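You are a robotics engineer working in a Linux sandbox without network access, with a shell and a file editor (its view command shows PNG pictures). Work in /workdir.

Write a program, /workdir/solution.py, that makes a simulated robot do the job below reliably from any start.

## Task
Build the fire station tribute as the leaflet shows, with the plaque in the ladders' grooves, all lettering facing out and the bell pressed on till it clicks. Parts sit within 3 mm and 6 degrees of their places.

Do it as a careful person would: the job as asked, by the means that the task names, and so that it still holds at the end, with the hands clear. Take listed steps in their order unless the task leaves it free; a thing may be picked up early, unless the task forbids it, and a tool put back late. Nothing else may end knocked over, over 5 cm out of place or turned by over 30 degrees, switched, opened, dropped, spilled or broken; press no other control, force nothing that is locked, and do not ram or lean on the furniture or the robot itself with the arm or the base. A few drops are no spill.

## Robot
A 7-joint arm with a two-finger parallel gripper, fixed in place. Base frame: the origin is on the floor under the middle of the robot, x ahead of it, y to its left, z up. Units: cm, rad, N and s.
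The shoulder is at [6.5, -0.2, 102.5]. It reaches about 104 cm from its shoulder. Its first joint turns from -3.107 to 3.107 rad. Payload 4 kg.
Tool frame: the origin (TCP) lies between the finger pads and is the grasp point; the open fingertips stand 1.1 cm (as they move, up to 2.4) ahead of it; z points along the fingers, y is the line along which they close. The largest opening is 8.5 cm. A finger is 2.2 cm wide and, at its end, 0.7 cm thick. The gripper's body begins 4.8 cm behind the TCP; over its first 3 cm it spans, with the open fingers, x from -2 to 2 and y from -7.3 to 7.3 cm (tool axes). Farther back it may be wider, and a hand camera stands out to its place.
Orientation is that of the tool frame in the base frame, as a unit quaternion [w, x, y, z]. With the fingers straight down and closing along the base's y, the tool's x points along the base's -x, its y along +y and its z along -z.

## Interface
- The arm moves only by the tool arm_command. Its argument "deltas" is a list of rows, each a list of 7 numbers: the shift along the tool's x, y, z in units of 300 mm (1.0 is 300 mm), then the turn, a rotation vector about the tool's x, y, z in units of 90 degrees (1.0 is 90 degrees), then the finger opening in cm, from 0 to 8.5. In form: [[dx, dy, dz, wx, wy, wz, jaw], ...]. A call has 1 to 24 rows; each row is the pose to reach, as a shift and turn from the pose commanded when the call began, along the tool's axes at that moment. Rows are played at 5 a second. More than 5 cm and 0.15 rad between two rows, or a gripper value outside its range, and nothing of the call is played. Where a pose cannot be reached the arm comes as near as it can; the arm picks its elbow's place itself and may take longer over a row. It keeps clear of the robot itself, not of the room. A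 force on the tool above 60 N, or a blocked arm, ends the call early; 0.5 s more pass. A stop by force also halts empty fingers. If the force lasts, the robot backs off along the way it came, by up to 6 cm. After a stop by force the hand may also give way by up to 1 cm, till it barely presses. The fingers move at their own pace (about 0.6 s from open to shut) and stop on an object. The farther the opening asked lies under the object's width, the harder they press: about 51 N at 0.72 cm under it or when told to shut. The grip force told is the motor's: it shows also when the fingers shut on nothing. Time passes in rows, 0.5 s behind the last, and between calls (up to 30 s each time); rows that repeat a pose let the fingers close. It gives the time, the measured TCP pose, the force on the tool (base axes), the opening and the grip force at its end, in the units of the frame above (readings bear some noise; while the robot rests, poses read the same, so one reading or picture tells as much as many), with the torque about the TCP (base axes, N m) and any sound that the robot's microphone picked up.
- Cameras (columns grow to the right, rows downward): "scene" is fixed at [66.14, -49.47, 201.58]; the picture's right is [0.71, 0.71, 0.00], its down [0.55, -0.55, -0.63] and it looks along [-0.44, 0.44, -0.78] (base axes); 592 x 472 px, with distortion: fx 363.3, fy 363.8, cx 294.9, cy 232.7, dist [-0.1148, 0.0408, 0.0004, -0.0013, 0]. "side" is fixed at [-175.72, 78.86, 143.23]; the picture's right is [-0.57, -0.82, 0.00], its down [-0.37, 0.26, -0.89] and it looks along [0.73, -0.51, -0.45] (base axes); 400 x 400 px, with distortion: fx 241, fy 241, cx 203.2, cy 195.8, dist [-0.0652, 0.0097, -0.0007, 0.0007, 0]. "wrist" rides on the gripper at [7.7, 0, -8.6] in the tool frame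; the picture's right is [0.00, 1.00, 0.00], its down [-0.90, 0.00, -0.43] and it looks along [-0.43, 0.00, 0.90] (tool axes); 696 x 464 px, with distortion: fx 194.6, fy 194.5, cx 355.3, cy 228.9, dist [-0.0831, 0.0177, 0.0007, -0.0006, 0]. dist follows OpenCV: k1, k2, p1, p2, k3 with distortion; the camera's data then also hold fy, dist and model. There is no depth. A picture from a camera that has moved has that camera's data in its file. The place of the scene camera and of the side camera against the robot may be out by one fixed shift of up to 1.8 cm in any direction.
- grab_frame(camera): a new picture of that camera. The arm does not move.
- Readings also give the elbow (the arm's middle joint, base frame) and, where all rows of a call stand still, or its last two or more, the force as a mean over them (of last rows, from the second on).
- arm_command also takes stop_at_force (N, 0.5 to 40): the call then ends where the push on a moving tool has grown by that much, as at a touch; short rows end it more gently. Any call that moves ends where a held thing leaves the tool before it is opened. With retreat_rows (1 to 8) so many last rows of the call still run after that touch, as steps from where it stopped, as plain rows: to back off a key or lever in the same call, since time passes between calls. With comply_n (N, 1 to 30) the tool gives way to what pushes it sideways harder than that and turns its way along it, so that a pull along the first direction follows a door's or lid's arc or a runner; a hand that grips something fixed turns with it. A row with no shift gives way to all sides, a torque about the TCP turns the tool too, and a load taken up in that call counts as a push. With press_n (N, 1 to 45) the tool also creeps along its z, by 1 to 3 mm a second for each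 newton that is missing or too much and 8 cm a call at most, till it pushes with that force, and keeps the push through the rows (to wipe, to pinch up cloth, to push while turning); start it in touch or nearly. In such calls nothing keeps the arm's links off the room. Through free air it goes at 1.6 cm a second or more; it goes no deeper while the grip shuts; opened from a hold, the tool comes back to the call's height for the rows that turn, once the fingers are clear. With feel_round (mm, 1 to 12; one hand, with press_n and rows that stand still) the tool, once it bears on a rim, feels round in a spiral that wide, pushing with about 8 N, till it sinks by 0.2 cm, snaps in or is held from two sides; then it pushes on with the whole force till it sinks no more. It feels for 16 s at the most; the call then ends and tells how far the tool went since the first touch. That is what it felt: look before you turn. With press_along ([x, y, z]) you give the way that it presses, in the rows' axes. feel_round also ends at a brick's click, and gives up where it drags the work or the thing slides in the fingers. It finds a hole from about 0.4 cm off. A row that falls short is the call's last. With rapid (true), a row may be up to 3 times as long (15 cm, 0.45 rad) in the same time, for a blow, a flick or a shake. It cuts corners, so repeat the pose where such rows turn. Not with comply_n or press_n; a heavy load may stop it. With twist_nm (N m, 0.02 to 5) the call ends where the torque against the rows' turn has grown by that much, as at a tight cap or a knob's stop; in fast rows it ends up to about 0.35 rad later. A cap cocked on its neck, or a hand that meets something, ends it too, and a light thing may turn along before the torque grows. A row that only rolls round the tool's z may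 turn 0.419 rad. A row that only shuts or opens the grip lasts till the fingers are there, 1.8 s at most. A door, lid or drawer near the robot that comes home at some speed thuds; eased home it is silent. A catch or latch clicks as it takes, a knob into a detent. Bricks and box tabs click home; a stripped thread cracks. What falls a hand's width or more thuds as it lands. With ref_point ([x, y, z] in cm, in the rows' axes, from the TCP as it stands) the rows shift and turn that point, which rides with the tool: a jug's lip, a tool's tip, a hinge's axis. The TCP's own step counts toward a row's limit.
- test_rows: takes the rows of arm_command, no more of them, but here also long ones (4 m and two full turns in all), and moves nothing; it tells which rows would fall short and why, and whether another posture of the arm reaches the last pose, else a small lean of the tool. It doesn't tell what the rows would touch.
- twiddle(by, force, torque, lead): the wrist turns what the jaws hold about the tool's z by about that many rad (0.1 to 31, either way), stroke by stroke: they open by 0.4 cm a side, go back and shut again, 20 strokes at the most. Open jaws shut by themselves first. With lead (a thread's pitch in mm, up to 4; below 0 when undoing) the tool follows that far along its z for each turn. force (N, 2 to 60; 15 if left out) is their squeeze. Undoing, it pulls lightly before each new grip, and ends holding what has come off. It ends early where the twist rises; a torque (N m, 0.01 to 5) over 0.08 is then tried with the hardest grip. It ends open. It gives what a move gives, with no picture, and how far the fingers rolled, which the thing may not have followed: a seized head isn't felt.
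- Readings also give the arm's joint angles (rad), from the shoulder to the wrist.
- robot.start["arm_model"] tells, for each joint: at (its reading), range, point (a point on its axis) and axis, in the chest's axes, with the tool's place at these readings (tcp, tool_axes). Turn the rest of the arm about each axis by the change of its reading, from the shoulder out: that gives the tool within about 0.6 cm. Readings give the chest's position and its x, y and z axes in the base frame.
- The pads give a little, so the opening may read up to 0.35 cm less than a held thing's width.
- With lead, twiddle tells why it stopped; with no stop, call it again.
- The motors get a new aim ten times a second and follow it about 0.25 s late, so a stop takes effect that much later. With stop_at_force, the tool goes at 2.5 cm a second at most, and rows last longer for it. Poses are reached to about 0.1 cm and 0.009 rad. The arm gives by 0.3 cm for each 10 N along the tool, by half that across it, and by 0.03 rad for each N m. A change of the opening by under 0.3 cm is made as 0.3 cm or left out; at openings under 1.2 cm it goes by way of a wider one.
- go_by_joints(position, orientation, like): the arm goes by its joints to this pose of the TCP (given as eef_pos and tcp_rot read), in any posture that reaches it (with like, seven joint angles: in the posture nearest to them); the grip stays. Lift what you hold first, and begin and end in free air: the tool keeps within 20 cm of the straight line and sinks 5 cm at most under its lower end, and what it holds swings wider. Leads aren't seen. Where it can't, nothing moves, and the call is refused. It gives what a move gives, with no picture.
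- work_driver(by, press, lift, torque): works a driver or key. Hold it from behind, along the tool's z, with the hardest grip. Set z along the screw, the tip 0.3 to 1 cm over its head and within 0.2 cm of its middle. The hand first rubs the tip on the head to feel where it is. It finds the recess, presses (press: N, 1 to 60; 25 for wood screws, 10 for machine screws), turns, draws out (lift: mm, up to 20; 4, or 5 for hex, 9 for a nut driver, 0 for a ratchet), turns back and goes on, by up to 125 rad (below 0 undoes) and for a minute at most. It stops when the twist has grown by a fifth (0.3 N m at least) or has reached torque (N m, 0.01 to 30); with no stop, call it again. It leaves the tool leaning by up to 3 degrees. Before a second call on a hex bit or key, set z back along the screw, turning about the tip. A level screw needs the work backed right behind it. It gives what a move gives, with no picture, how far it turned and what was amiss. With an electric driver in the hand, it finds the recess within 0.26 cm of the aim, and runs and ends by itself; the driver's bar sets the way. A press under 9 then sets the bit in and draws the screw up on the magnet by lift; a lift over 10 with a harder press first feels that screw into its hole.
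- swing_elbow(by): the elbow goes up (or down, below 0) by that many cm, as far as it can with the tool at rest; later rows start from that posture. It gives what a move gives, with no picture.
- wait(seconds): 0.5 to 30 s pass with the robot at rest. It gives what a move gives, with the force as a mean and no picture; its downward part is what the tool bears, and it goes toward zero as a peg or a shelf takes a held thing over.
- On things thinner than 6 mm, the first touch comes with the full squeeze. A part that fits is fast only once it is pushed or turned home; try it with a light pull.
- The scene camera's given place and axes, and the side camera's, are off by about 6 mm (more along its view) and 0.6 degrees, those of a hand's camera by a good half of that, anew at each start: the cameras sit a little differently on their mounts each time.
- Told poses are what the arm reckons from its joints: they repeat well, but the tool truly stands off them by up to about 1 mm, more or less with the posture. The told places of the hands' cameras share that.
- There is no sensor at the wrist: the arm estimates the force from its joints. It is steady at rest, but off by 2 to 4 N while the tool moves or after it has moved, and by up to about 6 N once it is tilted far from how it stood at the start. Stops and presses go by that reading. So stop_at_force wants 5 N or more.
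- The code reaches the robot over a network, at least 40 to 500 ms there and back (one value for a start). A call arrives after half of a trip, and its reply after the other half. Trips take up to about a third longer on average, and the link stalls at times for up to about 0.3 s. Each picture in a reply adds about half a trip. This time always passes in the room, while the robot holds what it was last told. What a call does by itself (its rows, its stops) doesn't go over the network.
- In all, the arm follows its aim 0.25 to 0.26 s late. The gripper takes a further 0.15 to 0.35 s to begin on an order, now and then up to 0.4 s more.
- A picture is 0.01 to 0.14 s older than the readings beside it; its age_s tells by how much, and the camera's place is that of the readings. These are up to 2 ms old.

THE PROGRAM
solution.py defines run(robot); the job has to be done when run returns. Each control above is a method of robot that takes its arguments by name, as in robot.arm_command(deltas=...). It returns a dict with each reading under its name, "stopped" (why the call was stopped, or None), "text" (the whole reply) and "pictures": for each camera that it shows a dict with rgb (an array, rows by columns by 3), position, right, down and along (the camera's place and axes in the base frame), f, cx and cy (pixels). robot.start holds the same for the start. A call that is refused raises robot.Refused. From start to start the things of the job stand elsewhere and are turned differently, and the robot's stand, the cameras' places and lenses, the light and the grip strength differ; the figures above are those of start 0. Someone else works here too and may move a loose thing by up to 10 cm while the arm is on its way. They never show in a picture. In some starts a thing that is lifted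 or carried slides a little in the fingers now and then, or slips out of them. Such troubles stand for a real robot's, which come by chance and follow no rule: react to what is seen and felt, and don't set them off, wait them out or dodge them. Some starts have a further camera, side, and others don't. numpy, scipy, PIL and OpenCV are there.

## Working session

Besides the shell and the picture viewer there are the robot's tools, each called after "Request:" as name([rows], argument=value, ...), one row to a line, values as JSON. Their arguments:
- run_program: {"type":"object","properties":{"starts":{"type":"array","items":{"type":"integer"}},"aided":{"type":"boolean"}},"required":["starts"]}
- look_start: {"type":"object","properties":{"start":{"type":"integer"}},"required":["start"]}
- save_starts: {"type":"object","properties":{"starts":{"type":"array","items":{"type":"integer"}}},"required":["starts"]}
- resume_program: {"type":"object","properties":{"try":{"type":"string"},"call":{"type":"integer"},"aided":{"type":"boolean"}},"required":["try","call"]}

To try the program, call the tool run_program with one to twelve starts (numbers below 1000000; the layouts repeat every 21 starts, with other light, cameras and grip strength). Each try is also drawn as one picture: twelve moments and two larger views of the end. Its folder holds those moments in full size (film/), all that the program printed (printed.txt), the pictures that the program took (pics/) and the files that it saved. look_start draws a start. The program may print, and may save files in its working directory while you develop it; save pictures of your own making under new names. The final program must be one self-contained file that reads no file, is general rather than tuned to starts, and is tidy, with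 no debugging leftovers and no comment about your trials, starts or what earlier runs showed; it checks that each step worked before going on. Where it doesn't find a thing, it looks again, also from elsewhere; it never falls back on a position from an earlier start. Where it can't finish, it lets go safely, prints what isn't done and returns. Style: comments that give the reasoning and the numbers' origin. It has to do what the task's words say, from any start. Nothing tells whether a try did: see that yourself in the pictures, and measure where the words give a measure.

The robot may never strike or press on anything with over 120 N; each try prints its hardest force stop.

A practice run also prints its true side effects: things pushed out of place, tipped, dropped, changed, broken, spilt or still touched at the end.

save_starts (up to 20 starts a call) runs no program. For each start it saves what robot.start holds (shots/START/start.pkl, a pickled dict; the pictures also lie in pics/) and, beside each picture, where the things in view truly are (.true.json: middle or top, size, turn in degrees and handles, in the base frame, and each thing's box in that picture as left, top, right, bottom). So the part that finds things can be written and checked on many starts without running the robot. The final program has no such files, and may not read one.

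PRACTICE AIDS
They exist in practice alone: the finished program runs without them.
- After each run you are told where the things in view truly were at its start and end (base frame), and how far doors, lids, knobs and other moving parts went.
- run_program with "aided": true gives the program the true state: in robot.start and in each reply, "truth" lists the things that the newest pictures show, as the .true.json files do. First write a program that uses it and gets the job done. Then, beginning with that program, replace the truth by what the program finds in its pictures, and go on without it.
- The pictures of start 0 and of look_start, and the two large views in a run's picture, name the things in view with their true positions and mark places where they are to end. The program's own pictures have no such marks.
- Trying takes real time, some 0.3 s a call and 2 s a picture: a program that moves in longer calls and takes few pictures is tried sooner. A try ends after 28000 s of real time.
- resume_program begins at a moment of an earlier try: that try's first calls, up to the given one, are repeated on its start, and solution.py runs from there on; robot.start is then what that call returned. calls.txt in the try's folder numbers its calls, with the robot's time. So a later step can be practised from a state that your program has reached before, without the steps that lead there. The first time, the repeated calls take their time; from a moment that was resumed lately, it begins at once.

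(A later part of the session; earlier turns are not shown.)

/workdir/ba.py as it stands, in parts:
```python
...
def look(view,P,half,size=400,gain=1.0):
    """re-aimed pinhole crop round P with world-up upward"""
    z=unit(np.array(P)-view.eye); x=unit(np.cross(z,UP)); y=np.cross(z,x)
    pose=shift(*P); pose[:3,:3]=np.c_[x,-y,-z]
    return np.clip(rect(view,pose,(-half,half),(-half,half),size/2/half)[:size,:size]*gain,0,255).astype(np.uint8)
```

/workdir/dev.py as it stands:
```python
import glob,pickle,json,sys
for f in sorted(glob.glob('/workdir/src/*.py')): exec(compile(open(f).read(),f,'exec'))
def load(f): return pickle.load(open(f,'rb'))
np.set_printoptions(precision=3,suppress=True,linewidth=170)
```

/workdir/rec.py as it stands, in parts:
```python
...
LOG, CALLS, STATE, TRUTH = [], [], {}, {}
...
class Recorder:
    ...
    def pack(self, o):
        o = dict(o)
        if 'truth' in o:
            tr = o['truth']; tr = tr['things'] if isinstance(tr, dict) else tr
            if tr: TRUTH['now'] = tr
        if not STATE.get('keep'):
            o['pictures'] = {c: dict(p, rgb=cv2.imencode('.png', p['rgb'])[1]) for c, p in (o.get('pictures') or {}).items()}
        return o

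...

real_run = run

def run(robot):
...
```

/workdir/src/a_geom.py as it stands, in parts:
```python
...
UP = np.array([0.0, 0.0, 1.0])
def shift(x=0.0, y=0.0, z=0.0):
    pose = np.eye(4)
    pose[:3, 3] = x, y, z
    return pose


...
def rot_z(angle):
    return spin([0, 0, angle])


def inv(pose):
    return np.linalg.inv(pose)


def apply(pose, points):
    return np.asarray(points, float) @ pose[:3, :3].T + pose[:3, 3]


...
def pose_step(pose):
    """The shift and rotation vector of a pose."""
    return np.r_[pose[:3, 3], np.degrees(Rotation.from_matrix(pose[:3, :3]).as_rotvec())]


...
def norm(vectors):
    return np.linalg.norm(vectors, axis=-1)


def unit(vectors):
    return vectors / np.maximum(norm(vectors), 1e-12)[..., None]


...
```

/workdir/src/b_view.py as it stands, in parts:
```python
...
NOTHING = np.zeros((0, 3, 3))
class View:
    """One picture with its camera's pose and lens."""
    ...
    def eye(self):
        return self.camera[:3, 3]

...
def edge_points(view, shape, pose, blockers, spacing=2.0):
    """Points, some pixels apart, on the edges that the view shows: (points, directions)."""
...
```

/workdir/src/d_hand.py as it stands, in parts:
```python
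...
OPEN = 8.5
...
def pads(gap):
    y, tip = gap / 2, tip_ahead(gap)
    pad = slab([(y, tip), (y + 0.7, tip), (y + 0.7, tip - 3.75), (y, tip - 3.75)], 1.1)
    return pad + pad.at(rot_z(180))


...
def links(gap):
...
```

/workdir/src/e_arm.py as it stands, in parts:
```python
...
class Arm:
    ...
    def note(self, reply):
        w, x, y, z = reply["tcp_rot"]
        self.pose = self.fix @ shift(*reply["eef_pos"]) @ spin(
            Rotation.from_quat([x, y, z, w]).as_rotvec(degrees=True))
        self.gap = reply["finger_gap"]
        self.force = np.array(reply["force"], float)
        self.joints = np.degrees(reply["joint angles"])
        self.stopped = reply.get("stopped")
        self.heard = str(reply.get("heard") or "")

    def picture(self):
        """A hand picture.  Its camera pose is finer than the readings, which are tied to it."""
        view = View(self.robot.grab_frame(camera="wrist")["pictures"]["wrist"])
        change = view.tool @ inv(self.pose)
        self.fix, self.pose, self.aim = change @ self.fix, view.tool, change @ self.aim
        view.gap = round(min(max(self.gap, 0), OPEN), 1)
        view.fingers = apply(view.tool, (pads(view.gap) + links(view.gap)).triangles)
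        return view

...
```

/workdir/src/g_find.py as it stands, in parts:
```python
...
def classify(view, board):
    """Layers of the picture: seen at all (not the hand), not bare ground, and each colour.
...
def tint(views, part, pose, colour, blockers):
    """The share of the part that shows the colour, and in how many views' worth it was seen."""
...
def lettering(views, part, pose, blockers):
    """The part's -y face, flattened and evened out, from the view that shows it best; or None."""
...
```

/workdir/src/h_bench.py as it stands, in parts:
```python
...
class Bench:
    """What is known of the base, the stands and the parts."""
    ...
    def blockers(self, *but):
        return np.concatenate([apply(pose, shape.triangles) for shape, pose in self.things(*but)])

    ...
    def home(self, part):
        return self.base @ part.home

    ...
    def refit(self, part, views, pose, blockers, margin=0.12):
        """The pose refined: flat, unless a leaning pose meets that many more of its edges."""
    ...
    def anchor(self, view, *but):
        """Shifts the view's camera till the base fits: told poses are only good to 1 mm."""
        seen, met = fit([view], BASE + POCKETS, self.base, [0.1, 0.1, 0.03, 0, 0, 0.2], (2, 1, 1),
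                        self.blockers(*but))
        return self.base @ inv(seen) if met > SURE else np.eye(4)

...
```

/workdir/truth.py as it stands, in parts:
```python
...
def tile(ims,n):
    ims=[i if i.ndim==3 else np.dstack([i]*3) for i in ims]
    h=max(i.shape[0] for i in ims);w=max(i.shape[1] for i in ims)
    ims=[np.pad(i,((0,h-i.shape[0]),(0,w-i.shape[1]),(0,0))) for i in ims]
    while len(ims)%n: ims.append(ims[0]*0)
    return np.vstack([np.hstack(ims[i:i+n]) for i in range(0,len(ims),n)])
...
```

```bash
cd /workdir; cut -c1-190 runs/014_start6/log.txt | head -70
```

```text
  18                  start    
  43 black name plate seen     err[-0.09  0.22 -0.  ] yaw-0 tilt0 off=[-12.16 -11.49  -0.5   -0.02   0.    59.62]
  46 black name plate before   err[-0.07  0.21 -0.  ] yaw0 tilt0 met=0.77
  49 black name plate grip     gap=0.49 width=0.5
  50 black name plate gripped  err[-0.04  0.23 -0.03] yaw0 tilt1 
  53 black name plate hover    err[ 0.05  0.25 -0.04] yaw0 tilt1 shifted=[-0.01 -0.01  0.02  0.   -0.   -0.01]
  59 black name plate lower    height=-0.08 force=[-0.5 -1.   2.1] stopped=None off=[-0.01  0.   -0.08 -0.14  0.07  0.27]
  67 black name plate seen     err[ 0.1   0.18 -0.  ] yaw-179 tilt0 off=[   0.03    0.02    0.      0.01   -0.01 -179.57]
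  70 black name plate before   err[ 0.11  0.17 -0.  ] yaw-179 tilt0 met=0.44
  73 black name plate grip     gap=0.49 width=0.5
  74 black name plate gripped  err[0.11 0.18 0.01] yaw180 tilt1 
  78 black name plate hover    err[-0.01  0.22  0.04] yaw-180 tilt1 shifted=[-0.01 -0.01  0.05 -0.    0.    0.02]
  81 black name plate lower    height=-0.01 force=[-0.2 -0.1  3.1] stopped=None off=[-0.05 -0.05 -0.01 -0.04  0.22 -0.12]
  89 black name plate seen     err[ 0.05  0.18 -0.  ] yaw-0 tilt0 off=[ -0.07   0.04   0.    -0.01   0.02 179.86]
  91 black name plate before   err[ 0.02  0.22 -0.  ] yaw-1 tilt0 met=0.42
  94 black name plate grip     gap=0.49 width=0.5
  95 black name plate gripped  err[ 0.05  0.21 -0.02] yaw-0 tilt0 
  99 black name plate hover    err[-0.04  0.13 -0.05] yaw0 tilt0 shifted=[-0.01 -0.02 -0.   -0.    0.    0.01]
 102 black name plate lower    height=-0.05 force=[ 0.1 -1.7  3.1] stopped=None off=[ 0.    0.04 -0.05  0.23  0.13  0.12]
 110 black name plate seen     err[ 0.04  0.17 -0.  ] yaw0 tilt0 off=[-0.06  0.04  0.   -0.01 -0.01  0.09]
 115 gold name plate  seen     err[-0.06  0.2  -0.01] yaw0 tilt0 off=[-22.57  -5.42  -0.5   -0.01   0.01  -0.09]
 118 gold name plate  before   err[-0.07  0.17 -0.01] yaw0 tilt0 met=0.63
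 121 gold name plate  grip     gap=0.49 width=0.5
 122 gold name plate  gripped  err[-0.1   0.2  -0.02] yaw-1 tilt0 
 125 gold name plate  hover    err[-0.01  0.14 -0.  ] yaw0 tilt0 shifted=[-0.   -0.    0.06  0.    0.    0.02]
 127 gold name plate  lower    height=-0.07 force=[ 0.7 -0.3  1.3] stopped=None off=[ 0.01 -0.04 -0.07  0.11 -0.24 -0.07]
 134 gold name plate  seen     err[ 0.03  0.16 -0.  ] yaw0 tilt0 off=[ 0.01 -0.05  0.   -0.01  0.01 -0.11]
 139 white name plate seen     err[-0.01  0.24 -0.01] yaw-0 tilt0 off=[-16.47  24.11  -0.5   -0.01   0.02 -60.17]
 142 white name plate before   err[-0.    0.25 -0.01] yaw-0 tilt0 met=0.79
 145 white name plate grip     gap=0.49 width=0.5
 146 white name plate gripped  err[-0.04  0.26 -0.01] yaw0 tilt0 
 149 white name plate hover    err[0.06 0.22 0.02] yaw-0 tilt0 shifted=[-0.04 -0.03  0.02 -0.    0.   -0.  ]
 152 white name plate lower    height=-0.03 force=[-0.4 -0.7  1.5] stopped=None off=[ 0.02 -0.   -0.03 -0.08 -0.39 -0.02]
 159 white name plate seen     err[0.05 0.17 0.  ] yaw0 tilt0 off=[-0.03  0.01  0.    0.    0.02 -0.05]
 164 digit 2          seen     err[-0.05  0.26 -0.01] yaw0 tilt0 off=[-30.18  -1.23  -2.6   -0.02  -0.   -83.06]
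 166 digit 2          before   err[-0.07  0.21 -0.01] yaw1 tilt0 met=0.64
 169 digit 2          grip     gap=3.39 width=3.4
 170 digit 2          gripped  err[-0.09  0.2  -0.05] yaw1 tilt0 
 173 digit 2          hover    err[-0.01  0.16 -0.03] yaw0 tilt1 shifted=[-0.01  0.03  0.05  0.    0.    0.07]
 178 digit 2          lower    height=-0.04 force=[ 0.4 -0.1  1.3] stopped=None off=[-0.06 -0.03 -0.04  0.22 -0.06 -0.04]
 185 digit 2          seen     err[ 0.07  0.2  -0.  ] yaw-0 tilt0 off=[-0.07  0.03  0.   -0.01  0.01 -0.34]
 190 digit 4          seen     err[ 0.04  0.27 -0.  ] yaw-0 tilt0 off=[-17.38   2.21  -2.6   -0.02  -0.   -99.14]
 193 digit 4          before   err[-0.    0.27 -0.  ] yaw0 tilt0 met=0.6
 196 digit 4          grip     gap=3.39 width=3.4
 197 digit 4          gripped  err[-0.01  0.24  0.01] yaw0 tilt0 
 200 digit 4          hover    err[ 0.1   0.14 -0.03] yaw0 tilt0 shifted=[ 0.02  0.01  0.06 -0.   -0.   -0.02]
 205 digit 4          lower    height=-0.02 force=[ 0.5 -1.8  4.1] stopped=None off=[ 0.02 -0.   -0.02  0.03 -0.02  0.01]
Traceback (most recent call last):
  File "solution.py", line 1709, in run
    real_run(Recorder(robot))
    ~~~~~~~~^^^^^^^^^^^^^^^^^
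  File "solution.py", line 1644, in run
    worker.build(part)
    ~~~~~~~~~~~~^^^^^^
  File "solution.py", line 1631, in build
    raise Stuck(f"the {part.name} didn't go into its place")
<run_path>.Stuck: the digit 4 didn't go into its place
```

```bash
cd /workdir; cat > replay.py <<'E'
"""Offline helpers: views and truth-based bench from a recorded run."""
from truth import *
from ba import overlay, look, rect
exec(open('/workdir/rec.py').read().replace('real_run = run','real_run = globals().get("run")'))
class End(BaseException): pass
class Fake:
    class Refused(Exception): pass
    def __init__(s,run,stop=None,strict=True):
        s.calls=load(glob.glob(f'runs/{run}*/calls.pkl')[0]); s.i=0; s.stop=stop or len(s.calls); s.start=s.un(s.calls[0][2]); s.strict=strict
    def un(s,o):
        o=dict(o); o['pictures']={c:dict(p,rgb=cv2.imdecode(p['rgb'],1)) for c,p in (o.get('pictures') or {}).items()}; return o
    def __getattr__(s,name):
        def call(**k):
            s.i+=1
            if s.i>=s.stop: raise End('stop')
            n,a,o=s.calls[s.i]
            if n!=name: raise End(f'diverged at {s.i}: {n} vs {name}')
            return s.un(o)
        return call
def replay(run,stop=None,echo=False):
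    STATE.update(keep=True,echo=echo); f=Fake(run,stop)
    try: real_run(Recorder(f))
    except End as e: print(e)
    return STATE['w']
class Run:
    """Direct access, without replaying: calibration is redone and cached."""
    def __init__(s,run):
        s.f=Fake(run); s.dir=glob.glob(f'runs/{run}*')[0]; s.calls=s.f.calls
        s.pics=[i for i,c in enumerate(s.calls) if c[0]=='grab_frame']
        try: s.off,s.base=load(s.dir+'/cal.pkl')
        except Exception:
            w=replay(run,int(open(s.dir+'/log.txt').readline().split()[0])+1); s.off,s.base=w.offset,w.bench.base; pickle.dump((s.off,s.base),open(s.dir+'/cal.pkl','wb'))
        s.bench=Bench(s.base)
    def view(s,i):
        o=s.f.un(s.calls[i][2]); v=View(o['pictures']['wrist']); j=i
        while 'finger_gap' not in s.calls[j][2]: j-=1
        v.gap=round(min(max(s.calls[j][2]['finger_gap'],0),OPEN),1); v.fingers=apply(v.tool,(pads(v.gap)+links(v.gap)).triangles)
        v.camera=v.told@s.off; v.layers=classify(v,s.bench.board); return v
    def before(s,i,n=1): return [s.view(j) for j in [p for p in s.pics if p<i][-n:]]
    def truth(s,i):
        while 'truth' not in s.calls[i][2]: i-=1
        tr=s.calls[i][2]['truth']; return tr['things'] if isinstance(tr,dict) else tr
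def crop(v,shape,pose,blockers=NOTHING,half=None,size=330,dots=True,gain=1):
    P=apply(pose,shape.corners); c=P.mean(0); half=half or norm(P-c).max()*1.25
    im=look(v,c,half,size,gain)
    if dots:
        z=unit(c-v.eye); x=unit(np.cross(z,UP)); y=np.cross(z,x)
        p,_=edge_points(v,shape,pose,blockers,1.5); d=apply(pose,p)-v.eye; k=norm(c-v.eye)/(d@z)
        for a,b in zip(d@x*k,d@y*k): cv2.circle(im,(int(size/2+a*size/2/half),int(size/2+b*size/2/half)),1,(0,255,0),-1)
    return im
def save(ims,n): cv2.imwrite('/workdir/pics/tmp.png',tile(ims,n))
E
python - <<'E'
from replay import *
R=Run('014'); b=R.bench; print(pose_step(R.off),pose_step(R.base)); print(R.pics[:75])
ims=[]
P=b.parts
for p in P[:4]: p.pose=b.home(p)
for i,p in ((67,P[0]),(110,P[0]),(185,P[3]),(213,P[4])):
    for v in R.before(i,2):
        v.camera=b.anchor(v)@v.camera
        q,met=b.refit(p,[v],b.home(p),b.blockers(p)); print(i,p.name,pose_step(inv(b.home(p))@q),met)
        ims.append(crop(v,p.shape,b.home(p),b.blockers(p),half=4,size=400))
save(ims,4)
E
```

```text
Traceback (most recent call last):
  File "/workdir/replay.py", line 30, in __init__
    try: s.off,s.base=load(s.dir+'/cal.pkl')
                      ~~~~^^^^^^^^^^^^^^^^^^
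  File "/workdir/dev.py", line 3, in load
    def load(f): return pickle.load(open(f,'rb'))
                                    ~~~~^^^^^^^^
FileNotFoundError: [Errno 2] No such file or directory: 'runs/014_start6/cal.pkl'

During handling of the above exception, another exception occurred:

Traceback (most recent call last):
  File "<stdin>", line 2, in <module>
  File "/workdir/replay.py", line 32, in __init__
    w=replay(run,int(open(s.dir+'/log.txt').readline().split()[0])+1); s.off,s.base=w.offset,w.bench.base; pickle.dump((s.off,s.base),open(s.dir+'/cal.pkl','wb'))
  File "/workdir/replay.py", line 22, in replay
    try: real_run(Recorder(f))
         ~~~~~~~~^^^^^^^^^^^^^
  File "/workdir/src/j_work.py", line 248, in run
    trace("start", None, worker=worker)
    ^^^^^
NameError: name 'trace' is not defined. Did you forget to import 'trace'?
```

View /workdir/pics/tmp.png

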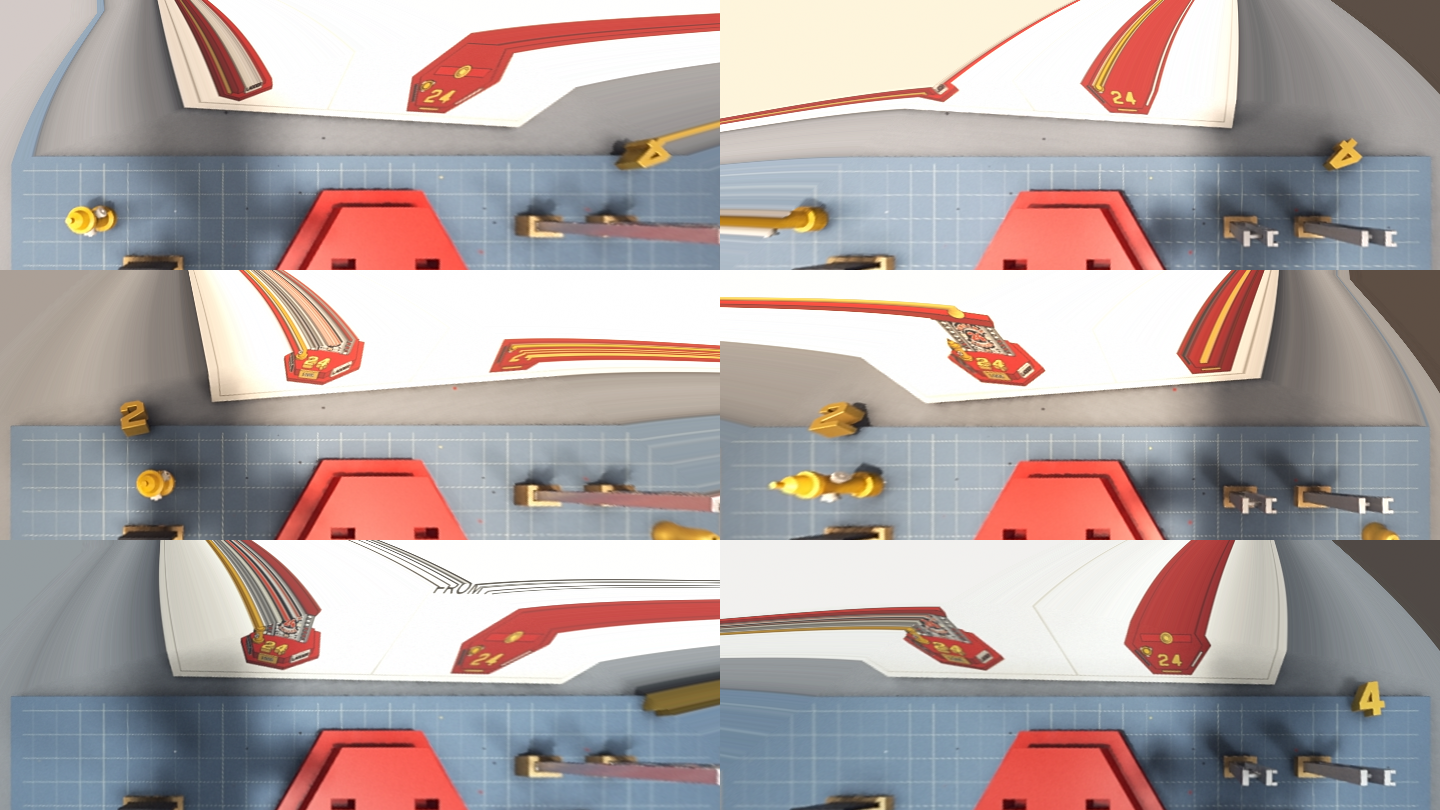

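```bash
cd /workdir; sed -i 's/^class End/import dev; dev.trace=trace\nclass End/' replay.py
cat > /tmp/q.py <<'E'
from replay import *
R=Run('014'); b=R.bench; print(pose_step(R.off),pose_step(R.base)); print(R.pics[:75])
ims=[]
P=b.parts
for p in P[:4]: p.pose=b.home(p)
for i,p in ((67,P[0]),(110,P[0]),(185,P[3]),(213,P[4])):
    for v in R.before(i,2):
        v.camera=b.anchor(v)@v.camera
        q,met=b.refit(p,[v],b.home(p),b.blockers(p)); print(i,p.name,pose_step(inv(b.home(p))@q),met)
        ims.append(crop(v,p.shape,b.home(p),b.blockers(p),half=4,size=400))
save(ims,4)
E
PYTHONPATH=. python /tmp/q.py
```

```text
Traceback (most recent call last):
  File "/tmp/q.py", line 1, in <module>
    from replay import *
  File "/workdir/replay.py", line 2, in <module>
    from truth import *
  File "/workdir/truth.py", line 1, in <module>
    from dev import *
  File "/workdir/dev.py", line 2, in <module>
    for f in sorted(glob.glob('/workdir/src/*.py')): exec(compile(open(f).read(),f,'exec'))
                                                     ~~~~^^^^^^^^^^^^^^^^^^^^^^^^^^^^^^^^^^
  File "/workdir/src/a_geom.py", line 4, in <module>
    import cv2
ModuleNotFoundError: No module named 'cv2'
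```

View /workdir/pics/tmp.png

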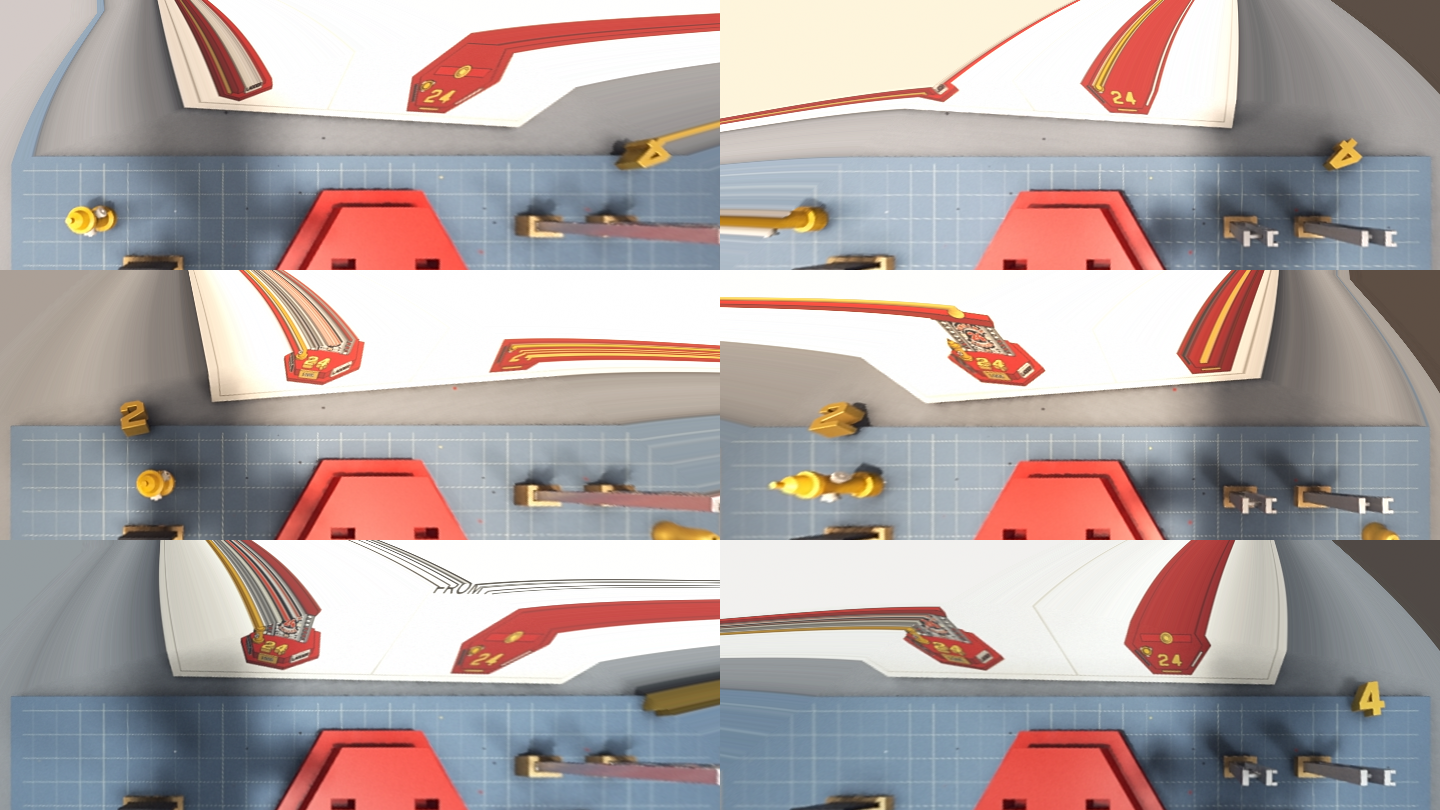

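```bash
cd /workdir; rm pics/tmp.png; cp /tmp/q.py q.py; python q.py
```

```text
stop
[-0.18 -0.01  0.2  -0.06 -0.05 -0.69] [ 45.51  35.77  74.9    0.01  -0.02 -44.89]
[4, 6, 9, 11, 13, 15, 17, 21, 23, 25, 27, 29, 31, 33, 35, 37, 39, 42, 45, 49, 52, 63, 66, 69, 73, 77, 85, 88, 90, 94, 98, 106, 109, 111, 114, 117, 121, 124, 130, 133, 135, 138, 141, 145, 148, 155, 158, 160, 163, 165, 169, 172, 181, 184, 186, 189, 192, 196, 199, 208, 211, 215, 217, 219, 221, 223, 225, 227, 229, 231, 234, 237, 240, 242, 244]
67 black name plate [ 0.03  0.06  0.   -0.01 -0.01 -0.21] 0.5937671757276447
67 black name plate [-0.04  0.02  0.   -0.02 -0.01  0.58] 0.7660176652443356
110 black name plate [-0.09  0.04  0.   -0.02 -0.01  0.08] 0.7810961711073328
110 black name plate [-0.02  0.05  0.   -0.01 -0.01 -0.16] 0.6514673111407492
185 digit 2 [-0.07  0.    0.   -0.01  0.01 -0.33] 0.8137106896148844
185 digit 2 [-0.07  0.06  0.   -0.01  0.01 -0.77] 0.7384258198552136
213 digit 4 [ 0.01 -0.07  0.   -0.01  0.01 -0.01] 0.8099000743868308
213 digit 4 [-0.03 -0.02  0.   -0.01  0.01  0.26] 0.6960201029121272
```

View /workdir/pics/tmp.png

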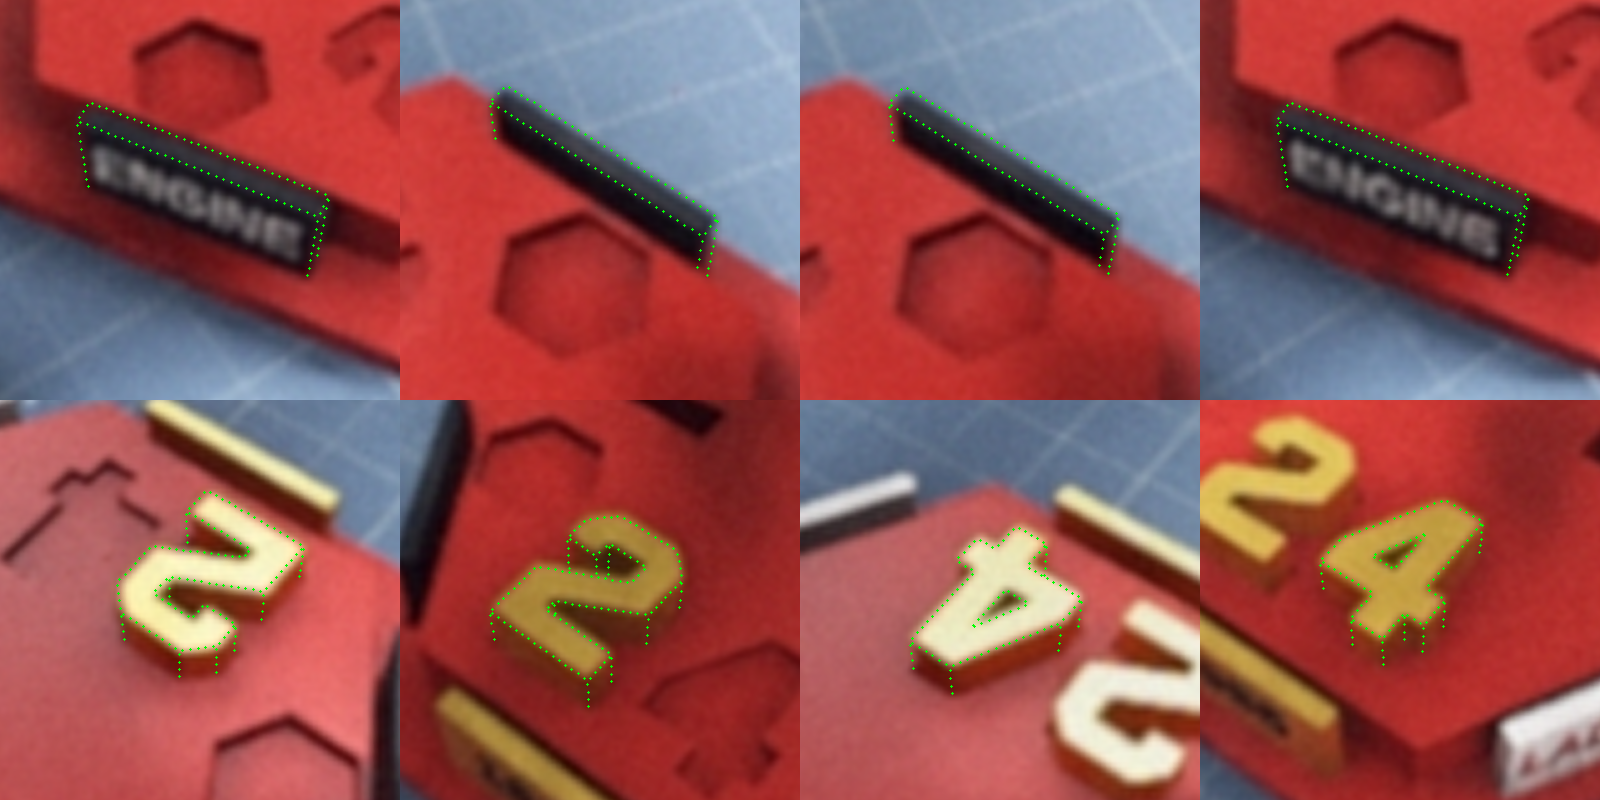

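```bash
cd /workdir; cat > q.py <<'E'
from replay import *
R=Run('014'); b=R.bench; P=b.parts
for p in P[:5]: p.pose=b.home(p)
V=R.before(213,2)
for p in P[:5]: print(p.name,tint(V,p,p.pose,'not red',b.blockers(p)))
ims=[]
for k,i0,i1,src in ((0,43,67,(-22.5,1)),(1,115,134,(-22.5,-13)),(2,139,159,(-22.5,-6))):
    p=P[k]; F=[]
    for i,pose in ((i0,b.base@shift(*src)),(i1,b.home(p))):
        V=R.before(i,2); pose,_=b.refit(p,V,pose,b.blockers(p))
        for turn in (np.eye(4),rot_z(180)):
            f=lettering(V,p,pose@turn,b.blockers(p)); F.append(f)
            ims.append(cv2.resize(np.clip(128+(f if f is not None else np.zeros((24,48)))*500,0,255).astype(np.uint8),None,fx=6,fy=6))
    print([None if f is None else f.std().round(3) for f in F],unit(F[0].ravel())@unit(F[2].ravel()))
save(ims,4)
E
python q.py
```

```text
black name plate (np.float64(0.3579033406035745), np.float64(1.4675324675324675))
gold name plate (np.float64(0.5885507642287172), np.float64(1.3376623376623376))
white name plate (np.float64(0.6983108818245031), np.float64(1.3376623376623376))
digit 2 (np.float64(0.9416441092430997), np.float64(1.4848484848484849))
digit 4 (np.float64(0.9434411022162414), np.float64(1.392156862745098))
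[np.float32(0.063), np.float32(0.026), np.float32(0.094), None] 0.23151593Traceback (most recent call last):
  File "/workdir/q.py", line 14, in <module>
    print([None if f is None else f.std().round(3) for f in F],unit(F[0].ravel())@unit(F[2].ravel()))
                                                                    ^^^^^^^^^^
AttributeError: 'NoneType' object has no attribute 'ravel'
```

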